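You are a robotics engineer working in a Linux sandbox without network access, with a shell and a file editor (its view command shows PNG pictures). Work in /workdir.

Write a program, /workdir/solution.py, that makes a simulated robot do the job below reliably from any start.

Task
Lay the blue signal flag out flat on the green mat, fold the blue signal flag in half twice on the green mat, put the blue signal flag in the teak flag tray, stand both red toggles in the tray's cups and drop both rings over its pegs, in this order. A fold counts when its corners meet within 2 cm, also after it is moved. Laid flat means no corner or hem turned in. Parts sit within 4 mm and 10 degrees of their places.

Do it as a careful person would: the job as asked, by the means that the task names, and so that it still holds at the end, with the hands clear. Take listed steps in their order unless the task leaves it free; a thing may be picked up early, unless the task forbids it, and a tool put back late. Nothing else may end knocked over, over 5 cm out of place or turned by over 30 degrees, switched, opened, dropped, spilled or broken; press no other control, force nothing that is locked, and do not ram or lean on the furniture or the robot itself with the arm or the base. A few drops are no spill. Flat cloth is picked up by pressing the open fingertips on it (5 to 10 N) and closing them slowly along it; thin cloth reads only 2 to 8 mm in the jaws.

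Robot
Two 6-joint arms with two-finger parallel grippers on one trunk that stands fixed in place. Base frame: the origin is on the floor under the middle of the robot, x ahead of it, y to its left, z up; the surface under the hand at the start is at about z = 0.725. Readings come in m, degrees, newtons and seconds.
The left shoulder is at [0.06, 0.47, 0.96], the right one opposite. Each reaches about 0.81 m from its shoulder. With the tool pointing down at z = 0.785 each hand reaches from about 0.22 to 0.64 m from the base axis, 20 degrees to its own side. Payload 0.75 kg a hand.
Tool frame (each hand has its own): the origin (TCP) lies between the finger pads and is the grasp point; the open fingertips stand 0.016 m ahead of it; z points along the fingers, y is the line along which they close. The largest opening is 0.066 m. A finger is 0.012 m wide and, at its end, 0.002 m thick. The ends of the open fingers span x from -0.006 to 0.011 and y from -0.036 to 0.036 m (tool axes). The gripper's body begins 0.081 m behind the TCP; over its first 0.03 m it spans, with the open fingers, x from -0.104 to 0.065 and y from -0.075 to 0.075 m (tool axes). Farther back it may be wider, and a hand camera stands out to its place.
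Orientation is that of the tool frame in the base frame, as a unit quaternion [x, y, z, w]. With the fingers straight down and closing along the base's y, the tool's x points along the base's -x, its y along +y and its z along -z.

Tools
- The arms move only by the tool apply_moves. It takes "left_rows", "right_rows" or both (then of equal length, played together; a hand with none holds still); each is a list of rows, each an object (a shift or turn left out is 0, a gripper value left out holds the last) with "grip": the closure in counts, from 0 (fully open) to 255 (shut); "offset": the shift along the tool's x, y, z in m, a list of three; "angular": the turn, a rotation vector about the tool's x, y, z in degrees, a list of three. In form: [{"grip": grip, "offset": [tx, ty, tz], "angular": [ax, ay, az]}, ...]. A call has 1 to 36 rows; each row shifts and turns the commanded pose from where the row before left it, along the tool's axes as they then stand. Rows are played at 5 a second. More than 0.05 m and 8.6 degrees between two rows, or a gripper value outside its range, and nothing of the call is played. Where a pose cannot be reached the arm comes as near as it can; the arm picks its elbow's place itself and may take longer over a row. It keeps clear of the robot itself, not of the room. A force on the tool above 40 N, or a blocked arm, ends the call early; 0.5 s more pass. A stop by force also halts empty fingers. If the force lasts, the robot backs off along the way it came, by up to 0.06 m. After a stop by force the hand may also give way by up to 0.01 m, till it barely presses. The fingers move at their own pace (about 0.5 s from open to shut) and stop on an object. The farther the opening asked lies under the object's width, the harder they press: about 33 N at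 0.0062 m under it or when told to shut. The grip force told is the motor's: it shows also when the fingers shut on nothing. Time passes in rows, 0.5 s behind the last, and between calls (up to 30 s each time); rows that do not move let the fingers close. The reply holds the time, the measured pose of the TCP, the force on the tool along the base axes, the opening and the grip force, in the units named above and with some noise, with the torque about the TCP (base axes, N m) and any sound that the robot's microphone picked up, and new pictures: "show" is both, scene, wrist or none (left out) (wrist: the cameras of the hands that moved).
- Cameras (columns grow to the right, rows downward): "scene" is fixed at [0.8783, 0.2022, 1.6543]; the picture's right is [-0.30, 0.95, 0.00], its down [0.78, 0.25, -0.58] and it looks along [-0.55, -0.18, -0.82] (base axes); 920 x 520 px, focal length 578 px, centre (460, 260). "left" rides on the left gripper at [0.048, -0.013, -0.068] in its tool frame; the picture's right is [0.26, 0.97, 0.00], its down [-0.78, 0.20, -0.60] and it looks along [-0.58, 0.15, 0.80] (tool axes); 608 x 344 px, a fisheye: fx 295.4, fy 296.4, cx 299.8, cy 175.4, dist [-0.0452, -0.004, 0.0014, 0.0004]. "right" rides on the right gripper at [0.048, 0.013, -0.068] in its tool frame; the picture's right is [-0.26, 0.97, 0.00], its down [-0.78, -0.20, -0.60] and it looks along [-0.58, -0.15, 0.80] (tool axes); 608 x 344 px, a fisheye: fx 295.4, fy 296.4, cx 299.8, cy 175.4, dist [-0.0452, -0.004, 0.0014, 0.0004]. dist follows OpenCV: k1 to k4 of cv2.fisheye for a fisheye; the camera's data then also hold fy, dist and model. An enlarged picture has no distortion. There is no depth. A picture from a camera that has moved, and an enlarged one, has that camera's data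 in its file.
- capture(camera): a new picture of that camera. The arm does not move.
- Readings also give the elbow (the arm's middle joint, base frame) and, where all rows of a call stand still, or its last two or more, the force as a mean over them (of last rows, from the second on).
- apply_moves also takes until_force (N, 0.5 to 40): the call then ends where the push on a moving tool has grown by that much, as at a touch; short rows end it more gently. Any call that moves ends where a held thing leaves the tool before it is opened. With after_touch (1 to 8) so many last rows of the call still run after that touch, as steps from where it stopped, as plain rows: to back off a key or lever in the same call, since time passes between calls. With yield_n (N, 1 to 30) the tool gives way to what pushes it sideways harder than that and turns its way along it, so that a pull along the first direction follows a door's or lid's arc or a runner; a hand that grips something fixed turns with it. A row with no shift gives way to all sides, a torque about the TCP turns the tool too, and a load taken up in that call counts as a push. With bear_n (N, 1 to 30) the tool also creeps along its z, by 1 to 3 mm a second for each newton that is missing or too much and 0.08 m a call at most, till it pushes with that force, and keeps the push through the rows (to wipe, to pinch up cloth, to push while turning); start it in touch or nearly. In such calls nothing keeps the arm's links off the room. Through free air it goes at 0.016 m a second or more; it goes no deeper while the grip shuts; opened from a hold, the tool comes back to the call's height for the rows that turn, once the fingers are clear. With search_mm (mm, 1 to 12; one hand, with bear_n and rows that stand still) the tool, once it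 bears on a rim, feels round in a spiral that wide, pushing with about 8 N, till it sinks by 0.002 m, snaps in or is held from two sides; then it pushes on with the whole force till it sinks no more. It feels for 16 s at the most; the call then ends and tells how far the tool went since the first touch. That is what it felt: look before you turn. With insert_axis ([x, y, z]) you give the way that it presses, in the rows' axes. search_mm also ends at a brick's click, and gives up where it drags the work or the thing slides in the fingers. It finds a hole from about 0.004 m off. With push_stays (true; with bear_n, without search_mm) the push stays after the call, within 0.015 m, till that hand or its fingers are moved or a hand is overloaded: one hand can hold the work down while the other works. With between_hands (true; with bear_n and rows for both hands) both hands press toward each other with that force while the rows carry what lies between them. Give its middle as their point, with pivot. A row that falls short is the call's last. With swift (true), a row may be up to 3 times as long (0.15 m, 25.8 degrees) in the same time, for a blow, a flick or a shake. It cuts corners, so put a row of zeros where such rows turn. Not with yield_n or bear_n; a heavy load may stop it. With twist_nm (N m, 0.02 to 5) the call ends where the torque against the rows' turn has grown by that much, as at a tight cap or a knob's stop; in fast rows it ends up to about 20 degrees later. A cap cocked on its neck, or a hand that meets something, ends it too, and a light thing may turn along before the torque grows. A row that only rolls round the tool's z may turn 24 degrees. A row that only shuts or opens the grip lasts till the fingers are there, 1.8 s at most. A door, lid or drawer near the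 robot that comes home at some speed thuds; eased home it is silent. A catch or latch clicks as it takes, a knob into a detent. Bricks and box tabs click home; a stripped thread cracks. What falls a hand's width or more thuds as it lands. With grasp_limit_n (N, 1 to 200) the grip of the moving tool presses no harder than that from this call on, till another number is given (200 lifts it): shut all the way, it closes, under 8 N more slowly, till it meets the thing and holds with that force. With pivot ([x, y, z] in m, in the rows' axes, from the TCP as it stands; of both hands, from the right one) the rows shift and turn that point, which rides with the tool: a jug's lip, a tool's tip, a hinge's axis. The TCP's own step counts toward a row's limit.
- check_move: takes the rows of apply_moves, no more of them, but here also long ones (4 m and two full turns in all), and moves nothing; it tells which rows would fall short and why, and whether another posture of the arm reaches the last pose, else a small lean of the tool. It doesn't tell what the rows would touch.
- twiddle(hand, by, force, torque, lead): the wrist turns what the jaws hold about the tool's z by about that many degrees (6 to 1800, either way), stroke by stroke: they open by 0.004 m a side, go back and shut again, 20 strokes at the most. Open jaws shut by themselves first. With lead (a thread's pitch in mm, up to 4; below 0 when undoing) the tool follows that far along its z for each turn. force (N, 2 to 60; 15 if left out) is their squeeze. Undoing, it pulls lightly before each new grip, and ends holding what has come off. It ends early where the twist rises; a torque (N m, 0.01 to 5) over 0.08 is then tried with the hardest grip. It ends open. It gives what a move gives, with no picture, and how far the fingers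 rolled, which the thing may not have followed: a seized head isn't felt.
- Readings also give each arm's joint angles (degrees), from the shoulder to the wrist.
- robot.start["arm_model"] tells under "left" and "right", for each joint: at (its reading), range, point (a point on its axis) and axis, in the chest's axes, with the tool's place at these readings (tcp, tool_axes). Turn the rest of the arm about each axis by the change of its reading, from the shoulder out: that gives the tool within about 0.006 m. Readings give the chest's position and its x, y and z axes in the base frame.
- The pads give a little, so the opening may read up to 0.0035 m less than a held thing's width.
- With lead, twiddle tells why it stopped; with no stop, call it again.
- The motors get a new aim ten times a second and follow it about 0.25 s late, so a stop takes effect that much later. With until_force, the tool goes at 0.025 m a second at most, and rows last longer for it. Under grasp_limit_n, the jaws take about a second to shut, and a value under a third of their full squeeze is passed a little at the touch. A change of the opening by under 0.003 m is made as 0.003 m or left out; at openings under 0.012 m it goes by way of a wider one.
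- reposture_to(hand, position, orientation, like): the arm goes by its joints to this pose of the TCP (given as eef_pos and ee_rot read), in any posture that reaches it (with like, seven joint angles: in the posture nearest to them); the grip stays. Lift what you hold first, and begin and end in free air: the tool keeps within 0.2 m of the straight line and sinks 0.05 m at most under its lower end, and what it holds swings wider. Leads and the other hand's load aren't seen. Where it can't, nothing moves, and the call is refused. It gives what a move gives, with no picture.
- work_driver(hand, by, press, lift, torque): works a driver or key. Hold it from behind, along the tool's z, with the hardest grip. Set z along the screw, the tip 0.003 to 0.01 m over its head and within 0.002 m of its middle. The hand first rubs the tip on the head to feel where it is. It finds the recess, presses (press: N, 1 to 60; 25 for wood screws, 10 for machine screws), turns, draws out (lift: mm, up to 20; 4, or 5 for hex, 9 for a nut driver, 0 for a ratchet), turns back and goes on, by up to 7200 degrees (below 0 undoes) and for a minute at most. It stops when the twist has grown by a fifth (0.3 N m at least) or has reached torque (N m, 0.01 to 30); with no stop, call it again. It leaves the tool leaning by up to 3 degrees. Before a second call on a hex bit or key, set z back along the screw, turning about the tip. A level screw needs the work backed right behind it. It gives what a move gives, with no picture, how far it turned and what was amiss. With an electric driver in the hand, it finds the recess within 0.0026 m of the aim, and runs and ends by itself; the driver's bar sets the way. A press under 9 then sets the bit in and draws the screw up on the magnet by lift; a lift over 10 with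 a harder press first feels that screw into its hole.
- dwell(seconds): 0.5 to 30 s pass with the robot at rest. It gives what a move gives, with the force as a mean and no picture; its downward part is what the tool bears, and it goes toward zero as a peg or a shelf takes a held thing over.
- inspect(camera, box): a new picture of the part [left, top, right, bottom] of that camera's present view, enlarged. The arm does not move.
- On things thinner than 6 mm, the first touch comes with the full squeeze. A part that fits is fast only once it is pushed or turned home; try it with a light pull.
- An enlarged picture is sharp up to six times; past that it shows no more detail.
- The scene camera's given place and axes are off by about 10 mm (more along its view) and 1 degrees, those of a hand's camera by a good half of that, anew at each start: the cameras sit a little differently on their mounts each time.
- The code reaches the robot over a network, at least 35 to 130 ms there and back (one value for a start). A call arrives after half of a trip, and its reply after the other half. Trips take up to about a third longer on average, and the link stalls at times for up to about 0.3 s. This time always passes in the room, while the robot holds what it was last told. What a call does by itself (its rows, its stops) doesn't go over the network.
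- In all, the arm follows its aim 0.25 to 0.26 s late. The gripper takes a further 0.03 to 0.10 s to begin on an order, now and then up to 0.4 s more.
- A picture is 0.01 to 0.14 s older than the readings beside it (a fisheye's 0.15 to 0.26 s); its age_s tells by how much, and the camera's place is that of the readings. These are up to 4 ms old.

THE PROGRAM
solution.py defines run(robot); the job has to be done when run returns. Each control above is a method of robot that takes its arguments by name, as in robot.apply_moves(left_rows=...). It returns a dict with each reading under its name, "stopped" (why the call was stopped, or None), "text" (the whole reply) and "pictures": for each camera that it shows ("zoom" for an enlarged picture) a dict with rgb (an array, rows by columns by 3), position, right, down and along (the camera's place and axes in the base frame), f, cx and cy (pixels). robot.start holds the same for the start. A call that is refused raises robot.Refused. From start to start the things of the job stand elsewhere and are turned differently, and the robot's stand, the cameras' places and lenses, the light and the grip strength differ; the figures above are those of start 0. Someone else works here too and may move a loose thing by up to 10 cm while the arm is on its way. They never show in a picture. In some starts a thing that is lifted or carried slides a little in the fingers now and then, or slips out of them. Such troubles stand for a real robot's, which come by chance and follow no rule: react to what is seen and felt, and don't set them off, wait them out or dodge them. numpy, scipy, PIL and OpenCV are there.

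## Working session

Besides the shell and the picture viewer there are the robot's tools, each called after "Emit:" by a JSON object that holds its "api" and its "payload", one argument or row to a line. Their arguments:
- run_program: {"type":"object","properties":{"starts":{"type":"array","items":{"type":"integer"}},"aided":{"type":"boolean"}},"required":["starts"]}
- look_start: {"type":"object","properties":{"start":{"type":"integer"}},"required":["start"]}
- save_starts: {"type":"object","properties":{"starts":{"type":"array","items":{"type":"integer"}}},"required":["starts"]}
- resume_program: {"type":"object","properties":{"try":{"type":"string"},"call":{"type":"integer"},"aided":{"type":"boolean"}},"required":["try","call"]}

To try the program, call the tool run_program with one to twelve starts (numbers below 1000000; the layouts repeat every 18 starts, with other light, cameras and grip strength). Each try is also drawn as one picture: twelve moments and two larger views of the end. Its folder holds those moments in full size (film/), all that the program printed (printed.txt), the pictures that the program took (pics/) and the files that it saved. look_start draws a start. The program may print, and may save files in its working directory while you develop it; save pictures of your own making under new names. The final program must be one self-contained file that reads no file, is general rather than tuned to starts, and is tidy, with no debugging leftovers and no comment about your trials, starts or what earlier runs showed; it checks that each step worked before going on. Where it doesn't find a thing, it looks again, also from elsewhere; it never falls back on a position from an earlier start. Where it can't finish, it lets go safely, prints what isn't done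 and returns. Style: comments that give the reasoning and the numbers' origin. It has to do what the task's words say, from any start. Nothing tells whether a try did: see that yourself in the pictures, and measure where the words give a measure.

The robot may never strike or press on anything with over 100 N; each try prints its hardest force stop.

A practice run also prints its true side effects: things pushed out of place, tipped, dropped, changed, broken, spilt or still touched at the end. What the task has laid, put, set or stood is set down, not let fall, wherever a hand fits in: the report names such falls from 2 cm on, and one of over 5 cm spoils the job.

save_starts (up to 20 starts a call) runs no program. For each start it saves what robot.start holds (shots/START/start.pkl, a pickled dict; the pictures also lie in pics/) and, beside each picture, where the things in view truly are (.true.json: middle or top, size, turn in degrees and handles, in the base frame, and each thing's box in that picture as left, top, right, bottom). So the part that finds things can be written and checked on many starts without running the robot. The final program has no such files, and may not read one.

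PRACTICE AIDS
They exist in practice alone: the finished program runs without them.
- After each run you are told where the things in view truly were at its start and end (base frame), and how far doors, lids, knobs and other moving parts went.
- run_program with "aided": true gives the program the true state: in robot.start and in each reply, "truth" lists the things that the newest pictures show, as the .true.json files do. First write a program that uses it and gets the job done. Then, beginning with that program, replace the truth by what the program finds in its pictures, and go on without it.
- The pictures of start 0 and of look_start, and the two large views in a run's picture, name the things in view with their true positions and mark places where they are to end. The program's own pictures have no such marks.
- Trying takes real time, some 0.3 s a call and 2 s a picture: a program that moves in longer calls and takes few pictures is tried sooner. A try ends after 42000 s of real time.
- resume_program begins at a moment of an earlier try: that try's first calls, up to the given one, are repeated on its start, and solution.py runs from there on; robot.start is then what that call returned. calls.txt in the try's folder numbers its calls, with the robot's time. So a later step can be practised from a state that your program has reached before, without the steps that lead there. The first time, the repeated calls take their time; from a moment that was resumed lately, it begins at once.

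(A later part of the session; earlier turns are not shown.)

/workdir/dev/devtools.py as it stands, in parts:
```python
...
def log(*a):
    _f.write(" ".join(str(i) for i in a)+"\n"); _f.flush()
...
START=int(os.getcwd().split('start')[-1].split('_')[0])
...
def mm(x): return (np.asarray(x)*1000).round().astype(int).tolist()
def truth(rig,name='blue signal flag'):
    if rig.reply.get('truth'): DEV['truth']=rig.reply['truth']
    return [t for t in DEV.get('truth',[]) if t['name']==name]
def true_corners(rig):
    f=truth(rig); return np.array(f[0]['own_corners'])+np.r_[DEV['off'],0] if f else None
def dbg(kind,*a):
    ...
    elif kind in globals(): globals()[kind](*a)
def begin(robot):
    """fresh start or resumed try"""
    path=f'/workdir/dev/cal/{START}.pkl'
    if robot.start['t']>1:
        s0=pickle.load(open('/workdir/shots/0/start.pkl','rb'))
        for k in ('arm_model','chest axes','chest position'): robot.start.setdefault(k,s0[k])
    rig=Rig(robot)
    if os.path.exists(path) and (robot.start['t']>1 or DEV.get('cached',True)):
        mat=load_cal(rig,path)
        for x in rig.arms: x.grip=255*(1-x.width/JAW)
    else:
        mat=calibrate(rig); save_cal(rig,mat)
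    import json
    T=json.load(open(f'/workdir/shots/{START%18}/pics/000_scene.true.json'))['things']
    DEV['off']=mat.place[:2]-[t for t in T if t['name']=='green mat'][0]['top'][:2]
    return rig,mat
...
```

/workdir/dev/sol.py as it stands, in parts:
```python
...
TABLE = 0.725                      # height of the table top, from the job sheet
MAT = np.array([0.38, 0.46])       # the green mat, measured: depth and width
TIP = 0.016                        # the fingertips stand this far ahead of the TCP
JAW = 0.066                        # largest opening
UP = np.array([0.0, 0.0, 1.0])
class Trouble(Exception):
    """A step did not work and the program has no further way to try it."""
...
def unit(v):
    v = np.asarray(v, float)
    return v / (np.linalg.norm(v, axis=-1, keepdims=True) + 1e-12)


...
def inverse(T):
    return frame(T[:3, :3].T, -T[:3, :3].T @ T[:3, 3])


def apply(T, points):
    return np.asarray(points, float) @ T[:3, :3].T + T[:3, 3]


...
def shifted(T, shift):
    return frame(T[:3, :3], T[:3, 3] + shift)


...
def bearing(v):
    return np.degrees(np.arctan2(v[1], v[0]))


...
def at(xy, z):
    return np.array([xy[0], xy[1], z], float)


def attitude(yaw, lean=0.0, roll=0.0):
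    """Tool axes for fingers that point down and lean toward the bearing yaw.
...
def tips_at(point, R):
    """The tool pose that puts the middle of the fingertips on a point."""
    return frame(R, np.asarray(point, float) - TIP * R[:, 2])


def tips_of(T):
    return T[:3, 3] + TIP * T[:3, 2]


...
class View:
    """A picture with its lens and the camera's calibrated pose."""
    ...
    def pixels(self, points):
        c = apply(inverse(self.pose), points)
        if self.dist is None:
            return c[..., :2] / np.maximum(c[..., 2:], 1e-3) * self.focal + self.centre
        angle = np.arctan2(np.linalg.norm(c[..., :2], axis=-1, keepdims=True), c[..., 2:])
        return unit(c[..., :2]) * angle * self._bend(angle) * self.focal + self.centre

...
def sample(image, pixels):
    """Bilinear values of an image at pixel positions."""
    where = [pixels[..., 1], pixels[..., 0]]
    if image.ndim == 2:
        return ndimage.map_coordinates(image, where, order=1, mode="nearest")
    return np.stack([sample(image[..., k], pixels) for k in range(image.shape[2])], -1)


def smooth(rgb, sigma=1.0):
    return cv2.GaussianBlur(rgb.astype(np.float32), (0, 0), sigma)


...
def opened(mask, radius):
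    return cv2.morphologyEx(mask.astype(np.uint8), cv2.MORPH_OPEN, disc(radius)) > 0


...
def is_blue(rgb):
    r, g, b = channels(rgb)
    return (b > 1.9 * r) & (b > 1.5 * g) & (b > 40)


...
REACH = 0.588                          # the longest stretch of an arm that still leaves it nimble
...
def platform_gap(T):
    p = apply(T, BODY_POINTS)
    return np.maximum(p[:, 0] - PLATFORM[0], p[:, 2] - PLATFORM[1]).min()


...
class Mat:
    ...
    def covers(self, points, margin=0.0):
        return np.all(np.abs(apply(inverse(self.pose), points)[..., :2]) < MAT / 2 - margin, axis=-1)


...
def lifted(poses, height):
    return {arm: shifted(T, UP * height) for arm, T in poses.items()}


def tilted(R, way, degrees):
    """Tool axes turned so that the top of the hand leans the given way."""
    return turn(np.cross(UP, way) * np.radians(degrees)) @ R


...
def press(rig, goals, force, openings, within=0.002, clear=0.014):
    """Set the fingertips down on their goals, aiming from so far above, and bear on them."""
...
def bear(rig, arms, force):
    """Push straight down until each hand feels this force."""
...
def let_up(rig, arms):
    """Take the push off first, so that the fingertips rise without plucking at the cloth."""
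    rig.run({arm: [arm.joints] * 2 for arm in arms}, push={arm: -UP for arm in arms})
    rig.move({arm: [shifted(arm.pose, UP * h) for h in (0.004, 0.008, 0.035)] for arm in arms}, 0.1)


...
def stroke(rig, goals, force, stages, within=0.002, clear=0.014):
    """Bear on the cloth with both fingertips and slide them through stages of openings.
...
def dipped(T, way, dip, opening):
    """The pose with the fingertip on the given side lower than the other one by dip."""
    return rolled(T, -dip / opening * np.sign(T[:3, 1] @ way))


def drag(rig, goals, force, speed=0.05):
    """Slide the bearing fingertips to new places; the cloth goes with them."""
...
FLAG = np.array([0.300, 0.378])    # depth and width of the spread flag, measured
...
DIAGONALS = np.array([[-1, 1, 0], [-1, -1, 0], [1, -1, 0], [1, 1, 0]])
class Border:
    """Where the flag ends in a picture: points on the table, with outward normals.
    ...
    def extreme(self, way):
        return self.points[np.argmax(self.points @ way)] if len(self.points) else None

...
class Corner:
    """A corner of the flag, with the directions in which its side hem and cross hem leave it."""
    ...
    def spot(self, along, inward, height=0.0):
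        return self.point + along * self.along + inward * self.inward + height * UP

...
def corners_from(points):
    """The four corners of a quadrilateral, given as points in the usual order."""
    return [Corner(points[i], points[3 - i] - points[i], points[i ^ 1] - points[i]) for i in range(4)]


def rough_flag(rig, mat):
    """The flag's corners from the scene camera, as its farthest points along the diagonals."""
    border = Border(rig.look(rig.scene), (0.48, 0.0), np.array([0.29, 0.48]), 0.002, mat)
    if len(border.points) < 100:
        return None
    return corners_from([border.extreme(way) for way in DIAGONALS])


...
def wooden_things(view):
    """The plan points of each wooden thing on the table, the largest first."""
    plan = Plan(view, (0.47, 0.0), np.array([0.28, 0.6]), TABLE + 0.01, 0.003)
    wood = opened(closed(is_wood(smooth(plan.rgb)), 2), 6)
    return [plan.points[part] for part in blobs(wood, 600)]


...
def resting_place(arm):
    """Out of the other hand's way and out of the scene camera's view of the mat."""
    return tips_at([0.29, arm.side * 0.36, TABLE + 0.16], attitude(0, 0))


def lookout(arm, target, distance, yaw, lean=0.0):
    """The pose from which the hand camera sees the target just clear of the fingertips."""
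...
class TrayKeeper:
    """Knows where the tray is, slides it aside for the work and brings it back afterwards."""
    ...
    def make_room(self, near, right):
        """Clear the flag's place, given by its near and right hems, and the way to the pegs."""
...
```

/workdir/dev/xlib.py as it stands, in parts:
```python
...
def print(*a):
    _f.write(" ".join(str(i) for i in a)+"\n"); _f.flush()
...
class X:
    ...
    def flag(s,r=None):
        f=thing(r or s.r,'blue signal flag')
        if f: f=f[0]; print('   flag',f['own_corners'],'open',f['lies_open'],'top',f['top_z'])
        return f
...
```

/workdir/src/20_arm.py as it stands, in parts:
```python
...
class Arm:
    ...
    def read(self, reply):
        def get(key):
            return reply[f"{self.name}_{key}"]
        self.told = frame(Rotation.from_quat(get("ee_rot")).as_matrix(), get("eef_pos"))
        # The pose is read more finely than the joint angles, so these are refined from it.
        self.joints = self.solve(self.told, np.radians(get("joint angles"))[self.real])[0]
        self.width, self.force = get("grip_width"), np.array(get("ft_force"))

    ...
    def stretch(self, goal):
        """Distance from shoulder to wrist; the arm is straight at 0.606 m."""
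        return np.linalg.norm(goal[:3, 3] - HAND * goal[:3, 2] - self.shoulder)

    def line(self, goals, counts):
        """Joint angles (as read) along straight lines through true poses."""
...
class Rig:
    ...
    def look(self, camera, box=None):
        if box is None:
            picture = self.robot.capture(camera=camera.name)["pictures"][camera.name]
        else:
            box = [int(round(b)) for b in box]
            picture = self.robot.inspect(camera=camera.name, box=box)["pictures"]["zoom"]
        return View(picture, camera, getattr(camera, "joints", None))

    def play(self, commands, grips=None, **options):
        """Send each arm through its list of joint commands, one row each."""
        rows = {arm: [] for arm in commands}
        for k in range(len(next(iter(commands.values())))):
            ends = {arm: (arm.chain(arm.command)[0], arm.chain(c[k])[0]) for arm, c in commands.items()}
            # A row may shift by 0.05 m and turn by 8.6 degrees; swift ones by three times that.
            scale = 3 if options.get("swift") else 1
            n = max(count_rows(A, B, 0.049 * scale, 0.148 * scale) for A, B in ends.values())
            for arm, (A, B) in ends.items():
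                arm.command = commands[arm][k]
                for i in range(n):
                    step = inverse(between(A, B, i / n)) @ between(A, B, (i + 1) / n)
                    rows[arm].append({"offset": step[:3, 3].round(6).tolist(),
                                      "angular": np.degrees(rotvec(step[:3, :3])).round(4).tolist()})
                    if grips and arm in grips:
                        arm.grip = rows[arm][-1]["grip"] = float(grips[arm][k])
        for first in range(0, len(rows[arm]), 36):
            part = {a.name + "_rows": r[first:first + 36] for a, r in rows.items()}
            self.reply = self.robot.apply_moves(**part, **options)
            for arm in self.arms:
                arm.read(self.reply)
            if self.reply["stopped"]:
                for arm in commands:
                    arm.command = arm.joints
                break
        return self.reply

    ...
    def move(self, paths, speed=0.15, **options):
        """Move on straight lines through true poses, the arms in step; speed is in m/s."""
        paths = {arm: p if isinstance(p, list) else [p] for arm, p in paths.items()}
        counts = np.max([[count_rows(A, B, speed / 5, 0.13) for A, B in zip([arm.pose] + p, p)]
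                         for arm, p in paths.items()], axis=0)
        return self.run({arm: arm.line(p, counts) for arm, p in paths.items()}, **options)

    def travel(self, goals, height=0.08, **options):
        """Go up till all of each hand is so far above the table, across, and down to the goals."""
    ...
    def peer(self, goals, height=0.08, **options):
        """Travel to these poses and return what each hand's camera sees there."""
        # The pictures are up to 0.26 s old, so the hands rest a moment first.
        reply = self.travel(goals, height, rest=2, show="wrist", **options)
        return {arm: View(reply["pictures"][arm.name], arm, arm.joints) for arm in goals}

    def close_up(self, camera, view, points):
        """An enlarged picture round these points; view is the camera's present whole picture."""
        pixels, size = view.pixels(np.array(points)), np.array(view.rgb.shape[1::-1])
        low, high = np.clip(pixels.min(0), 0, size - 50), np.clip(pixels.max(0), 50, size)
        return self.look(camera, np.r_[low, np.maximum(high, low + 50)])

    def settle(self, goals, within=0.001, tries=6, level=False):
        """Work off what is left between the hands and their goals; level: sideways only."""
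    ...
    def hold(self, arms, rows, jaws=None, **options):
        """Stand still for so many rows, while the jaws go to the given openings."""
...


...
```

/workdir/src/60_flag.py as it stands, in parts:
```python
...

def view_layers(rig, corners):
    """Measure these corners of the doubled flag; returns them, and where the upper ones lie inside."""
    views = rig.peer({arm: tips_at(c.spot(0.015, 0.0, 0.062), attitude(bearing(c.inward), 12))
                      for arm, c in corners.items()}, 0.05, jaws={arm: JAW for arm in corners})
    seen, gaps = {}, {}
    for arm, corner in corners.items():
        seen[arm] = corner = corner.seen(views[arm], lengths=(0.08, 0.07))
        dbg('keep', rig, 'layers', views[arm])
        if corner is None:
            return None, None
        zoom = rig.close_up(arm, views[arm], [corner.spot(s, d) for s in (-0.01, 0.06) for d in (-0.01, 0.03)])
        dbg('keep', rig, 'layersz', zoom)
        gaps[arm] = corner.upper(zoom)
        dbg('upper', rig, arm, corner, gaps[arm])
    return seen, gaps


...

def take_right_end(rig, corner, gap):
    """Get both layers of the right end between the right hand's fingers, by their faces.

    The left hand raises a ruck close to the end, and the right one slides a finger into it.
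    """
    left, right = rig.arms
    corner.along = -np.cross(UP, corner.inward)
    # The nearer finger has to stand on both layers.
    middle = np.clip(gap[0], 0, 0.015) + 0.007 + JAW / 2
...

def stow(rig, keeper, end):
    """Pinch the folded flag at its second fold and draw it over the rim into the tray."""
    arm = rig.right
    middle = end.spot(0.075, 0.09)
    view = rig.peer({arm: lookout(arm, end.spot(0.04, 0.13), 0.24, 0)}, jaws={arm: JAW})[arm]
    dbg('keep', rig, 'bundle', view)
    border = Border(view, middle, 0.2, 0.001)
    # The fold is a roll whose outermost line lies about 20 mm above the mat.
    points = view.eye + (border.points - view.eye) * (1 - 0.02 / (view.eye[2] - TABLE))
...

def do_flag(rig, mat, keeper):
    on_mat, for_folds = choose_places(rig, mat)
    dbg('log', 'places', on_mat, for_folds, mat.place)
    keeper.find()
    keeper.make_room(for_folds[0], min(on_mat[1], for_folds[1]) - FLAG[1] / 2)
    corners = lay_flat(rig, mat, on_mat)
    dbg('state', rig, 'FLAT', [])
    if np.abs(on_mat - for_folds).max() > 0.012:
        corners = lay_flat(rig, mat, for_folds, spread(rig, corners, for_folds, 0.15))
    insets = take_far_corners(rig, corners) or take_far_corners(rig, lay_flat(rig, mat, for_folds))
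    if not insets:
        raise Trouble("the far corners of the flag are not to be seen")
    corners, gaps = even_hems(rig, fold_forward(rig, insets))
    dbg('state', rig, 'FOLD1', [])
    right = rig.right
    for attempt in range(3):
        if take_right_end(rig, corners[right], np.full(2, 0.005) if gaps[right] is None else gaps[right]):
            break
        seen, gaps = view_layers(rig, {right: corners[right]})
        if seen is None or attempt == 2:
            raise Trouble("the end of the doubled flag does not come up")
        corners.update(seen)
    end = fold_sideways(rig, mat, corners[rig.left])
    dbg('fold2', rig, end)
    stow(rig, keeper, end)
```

View /workdir/dev/m.png

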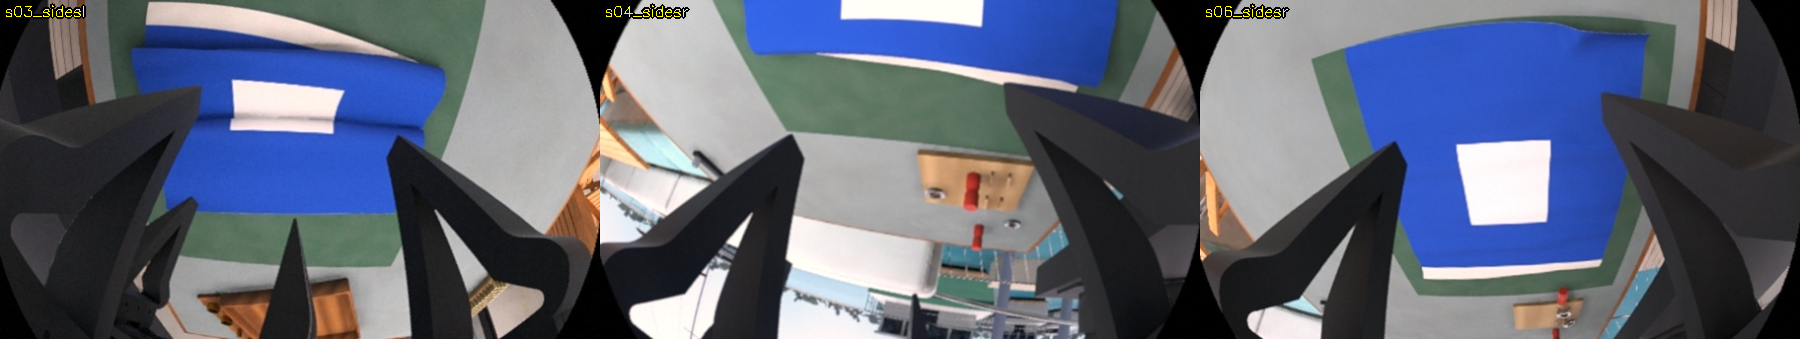

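```bash
cd /workdir; rm -rf src_old3; cp -r src src_old3
python3 - <<'E'
import re
p='src/20_arm.py'; s=open(p).read()
s=s.replace('arm.grip = rows[arm][-1]["grip"] = float(grips[arm][k])','arm.grip = rows[arm][-1]["grip"] = float(np.clip(grips[arm][k], 0, 255))')
open(p,'w').write(s)
p='src/60_flag.py'; s=open(p).read()
head='''# ---------------------------------------------------------------- spreading the flag

AHEAD, LEFT = np.array([1.0, 0.0, 0.0]), np.array([0.0, 1.0, 0.0])
TUNE = dict()


def choose_place(rig, mat):
    """Where to spread the flag, as (near hem, middle line): on the mat and clear of the board."""
    things = wooden_things(rig.look(rig.scene))
    board = [part[:, 1].min() for part in things if part[:, 1].min() > mat.place[1]]
    clutter = min(board, default=mat.place[1] + MAT[1] / 2) - 0.012
    room = (MAT - FLAG) / 2 - 0.008
    # Both hands reach best near the robot's middle line.
    middle = min(np.clip(0.0, mat.place[1] - room[1], mat.place[1] + room[1]), clutter - FLAG[1] / 2)
    near = mat.place[0] - FLAG[0] / 2
    return np.array([np.clip(0.27, near - room[0], near + room[0]), max(middle, mat.place[1] - room[1])])


def view_sides(rig, corners):
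    """Each hand's picture of its side of the flag."""
    hems = {rig.left: (corners[0], corners[3]), rig.right: (corners[1], corners[2])}
    return rig.peer({arm: lookout(arm, (a.spot(0.02, 0.05) + b.spot(0, 0.05)) / 2, 0.28, -arm.side * 100)
                     for arm, (a, b) in hems.items()}, jaws={arm: JAW for arm in hems})


def shortfalls(corners):
    """How much shorter than the flag's own its left, near, right and far hems measure."""
    points = np.array([corner.point for corner in corners])
    return np.tile(FLAG, 2) - np.linalg.norm(points - np.roll(points, 1, 0), axis=1)


def survey(rig, mat, corners):
    """Look at the flag from both sides: its outermost points, or its corners if it lies flat."""
    views = view_sides(rig, corners)
    dbg('keep', rig, 'sides', *views.values())
    middle = np.mean([c.point for c in corners], axis=0)
    borders = {arm: Border(view, middle + LEFT * arm.side * 0.13, np.array([0.24, 0.16]), 0.001, mat)
               for arm, view in views.items()}
    sides = [rig.left, rig.right, rig.right, rig.left]
    tips = [borders[arm].extreme(way) for arm, way in zip(sides, DIAGONALS)]
    if any(tip is None for tip in tips):
        return None, False
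    outer = corners_from(tips)
    # Off the mat the white strip is not told from the table, hence the wide search.
    exact = [corner.seen(views[arm], 0.04, (0.14, 0.08)) for corner, arm in zip(outer, sides)]
    dbg('corners', rig, 'outer', outer)
    dbg('corners', rig, 'exact', exact)
    # A corner that is turned in would leave a gap; one that only curls up moves 12 mm at most.
    whole = all(corner is None or np.linalg.norm(tip - corner.point) < 0.016 or not mat.covers(corner.point, 0.006)
                for tip, corner in zip(tips, exact))
    best = corners_from([tip if corner is None else corner.point for tip, corner in zip(tips, exact)])
    if whole and np.all(np.abs(shortfalls(best)) < [0.012, 0.02, 0.012, 0.02]):
        return best, True
    return outer, False


def spread(rig, corners, place, station):
    """Press on both side hems and draw them to where they belong.

    The station counts from the near corners, or back from the far ones if it is negative.
    """
    force, goals, ends = 6.0, {}, {}
    pair = corners[:2] if station > 0 else corners[:1:-1]
    # On the left the finger has to stay on the white strip, clear of the pleats.
    for arm, corner, inset in zip(rig.arms, pair, (0.012, 0.02)):
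        corner.inward = -arm.side * np.sign(station) * np.cross(UP, corner.along)
        goals[arm] = tips_at(corner.spot(abs(station), inset), attitude(bearing(corner.inward), 15))
    rig.travel(lifted(goals, 0.05), 0.05)
    press(rig, goals, force, {arm: JAW for arm in goals}, 0.004, 0.008)
    for arm, corner in zip(rig.arms, pair):
        inset = (tips_of(arm.pose) - corner.point) @ corner.inward
        # The hands run on by about 6 mm. Taut cloth would rise in a ridge between them.
        y = place[1] + arm.side * (FLAG[1] / 2 - TUNE.get('slack', 0.0095) - inset)
        ends[arm] = tips_at([place[0] + 0.004 + station % FLAG[0], y, TABLE], attitude(-arm.side * 90, 15))
    drag(rig, ends, force)
    let_up(rig, rig.arms)
    return corners_from([at(place + [FLAG[0] / 2, 0] + way[:2] * FLAG / 2, TABLE) for way in DIAGONALS])


def lay_flat(rig, mat, place):
    """Bring the flag to lie flat at the place, and return its corners."""
    corners = None
    for attempt in range(7):
        flat = False
        if corners:
            corners, flat = survey(rig, mat, corners)
        if not corners:
            rig.travel({arm: resting_place(arm) for arm in rig.arms})
            corners = rough_flag(rig, mat)
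            if corners:
                corners, flat = survey(rig, mat, corners)
        dbg('state', rig, f'flat={flat}', [])
        if not corners:
            continue
        middle = np.mean([corner.point for corner in corners], axis=0)[:2]
        if flat and np.abs(middle - place - [FLAG[0] / 2, 0]).max() < 0.02:
            return corners
        left, near, right, far = shortfalls(corners)
        if min(near, far) > 0.04 or flat:
            station = 0.135
        elif max(left, right) > 0.012:
            # A ruck across the flag comes out when the hem that lies farther off its place is drawn there.
            station = -0.05 if middle[0] < place[0] + FLAG[0] / 2 else 0.05
        else:
            station = 0.07 if near > far else -0.07
        dbg('log', 'station', station, mm(shortfalls(corners)))
        corners = spread(rig, corners, place, station)
    raise Trouble("the flag does not lie flat")


'''
a=s.index('def view_layers'); b=s.index('def take_right_end'); c=s.index('def stow'); d=s.index('def do_flag')
open(p,'w').write(head+s[a:b]+s[c:d].rstrip()+'\n')
E
cat > dev/y3.py <<'E'
def intool(rig, tag, arm, ids):
    C = true_corners(rig)
    log('   T', tag, *[f"{i}:{mm(apply(inverse(arm.pose), C[i]) - [0, 0, TIP])}" for i in ids])

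def pairs(rig, tag):
    rig.look(rig.scene) if not rig.reply.get('truth') else None
    C = true_corners(rig); f = truth(rig)[0]
    log(f"P {tag:7s} t{rig.reply['t']:.0f} L short/in/z", mm([C[0,0]-C[3,0], C[0,1]-C[3,1]]), mm(C[[0,3],2]-TABLE), 'R', mm([C[1,0]-C[2,0], C[2,1]-C[1,1]]), mm(C[[1,2],2]-TABLE), 'at', mm(C[0,:2]), mm(C[1,:2]), f['lies_open'], f['top_z'])

def fold1(rig, corners, place):
    arms = left, right = rig.arms
    o, goals = TUNE['open1'], {}
    for arm, a, b in ((left, 0, 3), (right, 1, 2)):
        along = unit(corners[b].point - corners[a].point); inward = -arm.side * np.cross(UP, along)
        goals[arm] = tips_at((corners[a].point + corners[b].point) / 2 + inward * 0.016 + along * TUNE['bias'], attitude(bearing(inward), 5))
    rig.travel(lifted(goals, 0.04), 0.05, jaws={a: o for a in arms})
    stroke(rig, goals, TUNE['f1'], {a: [[o], [o - 0.006], [o - 0.013], [(o - 0.013) / 2 + 0.004], [0, 0]] for a in arms}, 0.0012, 0.01)
    rig.look(rig.scene); C = true_corners(rig)
    log('PINCH', *[f"{a.name[0]} w{a.width*1000:.1f} aim {mm(tips_of(a.pose)-tips_of(goals[a]))} d {mm([tips_of(a.pose)[0]-C[i,0], C[3-i,0]-tips_of(a.pose)[0]])}" for i, a in enumerate(arms)])
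    if min(a.width for a in arms) < 0.0005: raise Trouble('no pinch')
    span = min(np.linalg.norm(tips_of(left.pose) - tips_of(right.pose)) + 0.003, FLAG[1] - 0.034)
    l = (FLAG[0] - o) / 2; D = l + TUNE['run']; e = 0.30
    def hands(x, h, tilt):
        return {a: tips_at([x, place[1] + a.side * span / 2, TABLE + h], tilted(attitude(-a.side * 90, 5), -AHEAD, tilt)) for a in arms}
    def path(P): return {a: [p[a] for p in P] for a in arms}
    x0 = np.mean([tips_of(a.pose)[0] for a in arms])
    rig.run({a: [a.joints] for a in arms}, push={a: -UP for a in arms})
    rig.move(path([lifted({a: a.pose for a in arms}, 0.03), hands(x0, l + 0.03, 0), hands(e + D, l + 0.03, 25)]), 0.12, rest=3, show='wrist')
    dbg('state', rig, 'hang', arms)
    P = [hands(e + D * (1 - s), h, t) for s, h, t in ((0.38, l - 0.005, 22), (0.745, 0.51 * l, 18), (0.89, 0.33 * l, 14), (0.97, 0.025, 10), (1, 0.014, 6))]
    rig.run({a: a.line(p, [1] * len(p)) for a, p in path(P).items()}, swift=True, free=False, show='wrist')
    log('   plat', mm([platform_gap(a.pose) for a in arms]), rig.reply['stopped'] or ''); pairs(rig, 'fling')
    end = hands(0.25, 0.006, -22)
    rig.move(end, 0.06, show='wrist'); pairs(rig, 'drawn'); log('   plat', mm([platform_gap(a.pose) for a in arms]), rig.reply['stopped'] or '')
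    rig.hold(arms, 2, jaws={a: 0.014 for a in arms})
    rig.move({a: shifted(T, -T[:3, 2] * 0.04) for a, T in end.items()}, 0.08, show='wrist'); pairs(rig, 'free')
    return {a: Corner([0.25 + l - 0.003, place[1] + a.side * FLAG[1] / 2], -AHEAD, -a.side * LEFT) for a in arms}

def lower_tip_at(point, R, opening):
    upward = R[:, 1] * np.sign(R[2, 1])
    return tips_at(point + upward * opening / 2 - 0.0025 * R[:, 0], R)

def find_tent(view, corner):
    s, d = np.meshgrid(np.arange(-0.005, 0.1, 0.0005), np.arange(-0.02, 0.04, 0.0005))
    blue = opened(is_blue(smooth(sample(view.rgb, view.pixels(corner.spot(s[..., None], d[..., None], 0.001))))), 1)
    has = blue.any(0); s = s[0][has]; depth = d[blue.argmax(0), 0][has]
    if len(s) < 40: return None
    hull = cv2.convexHull(np.c_[np.r_[s, s[0], s[-1]], np.r_[depth, 1, 1]].astype(np.float32))[:, 0]
    hull = hull[hull[:, 1] < 0.5]; hull = hull[np.argsort(hull[:, 0])]
    notch = depth - np.interp(s, *hull.T); k = np.argmax(notch)
    run = ndimage.label(notch > notch[k] / 2)[0]; on = run == run[k]
    return s[on].mean(), np.interp(s[on].mean(), *hull.T), notch[k], np.ptp(s[on])

def grip2(rig, c):
    left, right = rig.arms
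    c.along = np.cross(UP, c.inward)
    span, first = TUNE['span'], TUNE['first']
    for attempt in range(2):
        T = dipped(tips_at(c.spot(first + span / 2, TUNE['inset']), attitude(bearing(c.inward), 20)), -c.along, 0.0008 if first < 0 else 0.0, span)
        rig.travel({right: shifted(T, UP * 0.04), left: resting_place(left)}, 0.05, jaws={right: span})
        stages = [[span], [span - 0.008], [span - 0.02], [(span - 0.02 + TUNE['end']) / 2, TUNE['end']]] + ([[TUNE['wide']]] if TUNE['wide'] else [])
        stroke(rig, {right: T}, 8.0, {right: stages}, 0.0015, 0.016)
        centre = (tips_of(right.pose) - c.point) @ c.along
        dbg('zoom', rig, 'tent', right); pairs(rig, 'tent')
        let_up(rig, [right])
        v = rig.peer({right: tips_at(c.spot(centre, 0.012, 0.04), attitude(bearing(c.inward), 25))}, 0.03, jaws={right: 0.05})[right]
        dbg('keep', rig, 'tentsee', v); pairs(rig, 'tentfr')
        tent = find_tent(v, c); log('   V tent', mm(centre), None if tent is None else mm(tent))
        s, d = tent[:2] if tent and tent[2] > 0.003 and abs(tent[0] - centre) < 0.016 else (centre - 0.003, 0)
        R = tilted(attitude(bearing(c.along), -12), c.inward, -TUNE['tilt'])
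        def pose(depth, h, opening=0.036): return lower_tip_at(c.spot(s, d + depth, h), R, opening)
        rig.travel({right: pose(-0.016, 0.03)}, 0.04, jaws={right: 0.036})
        rig.move({right: pose(-0.008, 0.005)}, 0.06); rig.settle({right: pose(-0.008, 0.005)}, 0.001, 3)
        dbg('zoom', rig, '2before', right)
        rig.move({right: pose(0.012, 0.005)}, 0.03); dbg('arm', rig, '2in', right, mm(tips_of(right.pose) - tips_of(pose(0.012, 0.005)))); dbg('zoom', rig, '2in', right)
        rig.move({right: pose(0.014, 0.005, 0)}, 0.02, jaws={right: 0}, rest=2); dbg('zoom', rig, '2shut', right); intool(rig, f'shut w{right.width*1000:.1f}', right, (1, 2))
        rig.move({right: shifted(right.pose, UP * 0.045 + LEFT * 0.012)}, 0.08, rest=1, show='wrist'); dbg('wrist', rig, '2up', right); intool(rig, f'up w{right.width*1000:.1f}', right, (1, 2))
        C = true_corners(rig)
        if min(C[1, 2], C[2, 2]) > TABLE + 0.022: log('GRIP ok', attempt); return
        log('GRIP FAILED', attempt)
        rig.move({right: pose(0.014, 0.008, 0)}, 0.06); rig.move({right: pose(0.012, 0.008)}, 0.04, jaws={right: 0.036})
        rig.move({right: [pose(-0.012, 0.008), pose(-0.02, 0.04)]}, 0.06); pairs(rig, 'back')
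        C = true_corners(rig); c = Corner([max(C[1, 0], C[2, 0]), C[1, 1]], -AHEAD, LEFT); first = -0.003
    raise Trouble('no end')

def fold2(rig, mat, place):
    left, right = rig.arms
    half, radius = FLAG[1] / 2 - 0.012, 0.162
    meet = max(place[1] - 0.02, mat.place[1] - 0.05, -0.02)
    start = tips_of(right.pose)
    def hand(x, y, height, tilt):
        return tips_at([x, y, TABLE + height], tilted(attitude(180, -12), LEFT, tilt))
    drawn = meet - 0.251
    rig.move({right: [hand(start[0], start[1] + 0.005, 0.09, -20), hand(start[0], (start[1] + drawn) / 2, radius + 0.015, -10), hand(start[0], drawn, radius + 0.015, -10)]}, 0.1, show='wrist')
    def find():
        C = true_corners(rig); return Corner((C[0] + C[3]) / 2, -AHEAD, -LEFT), np.clip(((C[1] + C[2]) / 2 - tips_of(right.pose))[0], 0.005, 0.04)
    dbg('state', rig, '2drag', [right]); end, off = find()
    tilt = 28
    while tilt > -10 and right.stretch(hand(start[0], end.point[1] - 0.014, 0.012, tilt)) > REACH: tilt -= 2
    log('   tilt', tilt)
    def arc(degrees):
        angle = np.radians(degrees); reach = radius * (1 - 0.1 * np.sin(2 * angle))
        return hand(end.point[0] - off, end.point[1] - half + reach * np.sin(angle), reach * np.cos(angle) + 0.012, tilt * min(1, degrees / 50))
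    for stations in ((0, 25), (50, 72)):
        reply = rig.move({right: [arc(d) for d in stations]}, 0.1, rest=1, show="wrist")
        view = View(reply["pictures"]["right"], right, right.joints); dbg('keep', rig, '2arc', view); intool(rig, 'arc', right, (1, 2))
        end, off = find(); dbg('corners', rig, 'end', [end.seen(view, 0.02, (0.06, 0.07))])
    for h in (0.03, TUNE['h2']):
        goal = {right: hand(end.point[0] - off, end.point[1] - 0.016, h, tilt)}
        reply = rig.move(goal, 0.05, rest=1, show='wrist'); dbg('keep', rig, '2low', View(reply["pictures"]["right"], right, right.joints))
        intool(rig, 'low', right, (1, 2)); end, off = find()
    goal = {right: hand(end.point[0] - off, end.point[1] - 0.016, h, tilt)}
    rig.settle(goal, 0.0015, 2); dbg('zoom', rig, '2laid', right); dbg('state', rig, '2laid', [right])
    T = shifted(goal[right], LEFT * 0.004 + UP * 0.002)
    rig.move({right: T}, 0.04, jaws={right: 0.008}, rest=1)
    if TUNE['brush']:
        T = tips_at(tips_of(T) + LEFT * 0.022, tilted(T[:3, :3], LEFT, -12))
        rig.move({right: [T, shifted(T, UP * 0.05 - LEFT * 0.01)]}, 0.06)
    else: rig.move({right: [shifted(T, -T[:3, 2] * 0.025), shifted(T, -T[:3, 2] * 0.025 + UP * 0.03 - LEFT * 0.01)]}, 0.06)
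    def see(tag):
        v = rig.peer({right: tips_at(end.spot(0.012, 0.01, 0.06), attitude(100, 20))}, 0.06, jaws={right: JAW})[right]; dbg('keep', rig, tag, v)
        dbg('keep', rig, tag + 'z', rig.close_up(right, v, [end.spot(s, d) for s in (-.025, .05) for d in (-.025, .05)])); dbg('state', rig, tag, [])
    see('FOLD2')
    T = tips_at(end.spot(0.02, 0.012), attitude(90, 15))
    rig.hold([right], 2, jaws={right: 0.02})
    rig.move({right: [shifted(T, UP * 0.04 - LEFT * 0.02), shifted(T, UP * 0.022 - LEFT * 0.016), shifted(T, UP * 0.006)]}, 0.05, free=False); bear(rig, [right], 6.0); let_up(rig, [right])
    see('PAT')
    return Corner(end.point - [0.128, 0, 0], AHEAD, -LEFT)

@guarded
def run(robot):
    rig,mat=begin(robot); k=ORDER.index(START)
    TUNE.update(open1=[0.032,0.044][k%2],f1=[8.0,11.0][k//6],bias=0.003,run=[0.118,0.09][k//3%2],
                span=[0.06,0.05][k//2%2],first=[-0.003,0.004][k//3%2],inset=0.012,end=[0.008,0.016,0.008][k%3],wide=[0.034,0,0.024][k%3],tilt=30,
                h2=[0.012,0.02][k//4%2],brush=k%2,carry=0.055)
    log('mode',*[f'{a}={b}' for a,b in TUNE.items()])
    keeper=TrayKeeper(rig)
    try:
        rig.travel({arm: resting_place(arm) for arm in rig.arms})
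        place=choose_place(rig,mat); log('place',place,mat.place)
        keeper.find(); keeper.make_room(0.27,place[1]-FLAG[1]/2+0.015)
        corners=lay_flat(rig,mat,place)
        ends=fold1(rig,corners,place)
        seen,gaps=view_layers(rig,ends); pairs(rig,'FOLD1')
        C=true_corners(rig)
        grip2(rig,seen[rig.right] if seen else Corner([max(C[1,0],C[2,0]),C[1,1]],-AHEAD,LEFT))
        end=fold2(rig,mat,place)
        stow(rig,keeper,end)
    except Trouble as e:
        log('TROUBLE',e); print('TROUBLE',e)
ORDER=[216,217,218,219,220,221,222,223,224,228,230,232]
E
sed -i 's/^def begin(robot):/def begin(robot):/' dev/devtools.py; ls dev/cal; cp runs/029_start232/cal.pkl dev/cal/232.pkl; cat dev/fake.py | head -40
```

```text
0.pkl
108.pkl
126.pkl
144.pkl
162.pkl
18.pkl
180.pkl
198.pkl
216.pkl
217.pkl
218.pkl
219.pkl
220.pkl
221.pkl
222.pkl
223.pkl
224.pkl
228.pkl
230.pkl
36.pkl
54.pkl
72.pkl
90.pkl
"""A kinematic stand-in for syntax/reach checks: replays pictures, moves perfectly."""
import pickle,sys,os,numpy as np,json
from scipy.spatial.transform import Rotation as Rot
class Fake:
    class Refused(Exception): pass
    def __init__(s,start):
        s.start=pickle.load(open(f'/workdir/shots/{start}/start.pkl','rb')); s.start['truth']=json.load(open(f'/workdir/shots/{start}/pics/000_scene.true.json'))['things']; s.r=dict(s.start)
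    def apply_moves(s,**k):
        r=dict(s.r)
        for h in('left','right'):
            p=np.array(r[h+'_eef_pos']);R=Rot.from_quat(r[h+'_ee_rot']);rows=k.get(h+'_rows',[]); assert len(rows)<=36
            for w in rows:
                assert np.linalg.norm(w['offset'])<=0.05*(3 if k.get('swift') else 1) and np.linalg.norm(w['angular'])<=8.6*(3 if k.get('swift') else 1) and 0<=w.get('grip',0)<=255,w
                p=p+R.apply(w['offset']);R=R*Rot.from_rotvec(w['angular'],degrees=True); r['t']+=0.2/len([x for x in k if x.endswith('rows')])
                a=s.arms[h]; q,ok=a.solve(s.S.frame(R.as_matrix(),p),np.radians(r[h+'_joint angles'])[a.real]); 
                if not ok: print('unreachable',h,p)
                J=np.zeros(7);J[a.real]=np.degrees(q);r[h+'_joint angles']=J
                if 'grip' in w: r[h+'_grip_width']=0.066*(1-w['grip']/255)
            r[h+'_eef_pos']=p;r[h+'_ee_rot']=R.as_quat(); r[h+'_ft_force']=[0,0,s.arms[h].felt]
        r['t']+=0.5; s.r=r; return r
    def capture(s,camera): return s.r
    def inspect(s,camera,box): return {'pictures':{'zoom':s.start['pictures'][camera]}}
if __name__=='__main__':
    st=int(sys.argv[1]); d=f'/tmp/fake_start{st}'; os.makedirs(d,exist_ok=True); os.chdir(d); sys.path.insert(0,'/workdir')
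    import solution as S
    f=Fake(st%18); f.S=S; f.arms={h:S.Arm(h,f.start) for h in('left','right')}
    for a in f.arms.values(): a.felt=0
    S.STIFFNESS=S.STIFFNESS*1e4; S.STICTION=S.STICTION*1e-3; S.bear=lambda *a:None
    def cal(rig):
        for a in rig.arms: a.fingers=None
        return S.Mat(*f.start['truth'][1]['top'][:2],0)
    S.FAKE=True; S.calibrate=cal; S.load_cal=lambda rig,*a,**k: cal(rig); S.run(f); print('t',f.r['t'])
```

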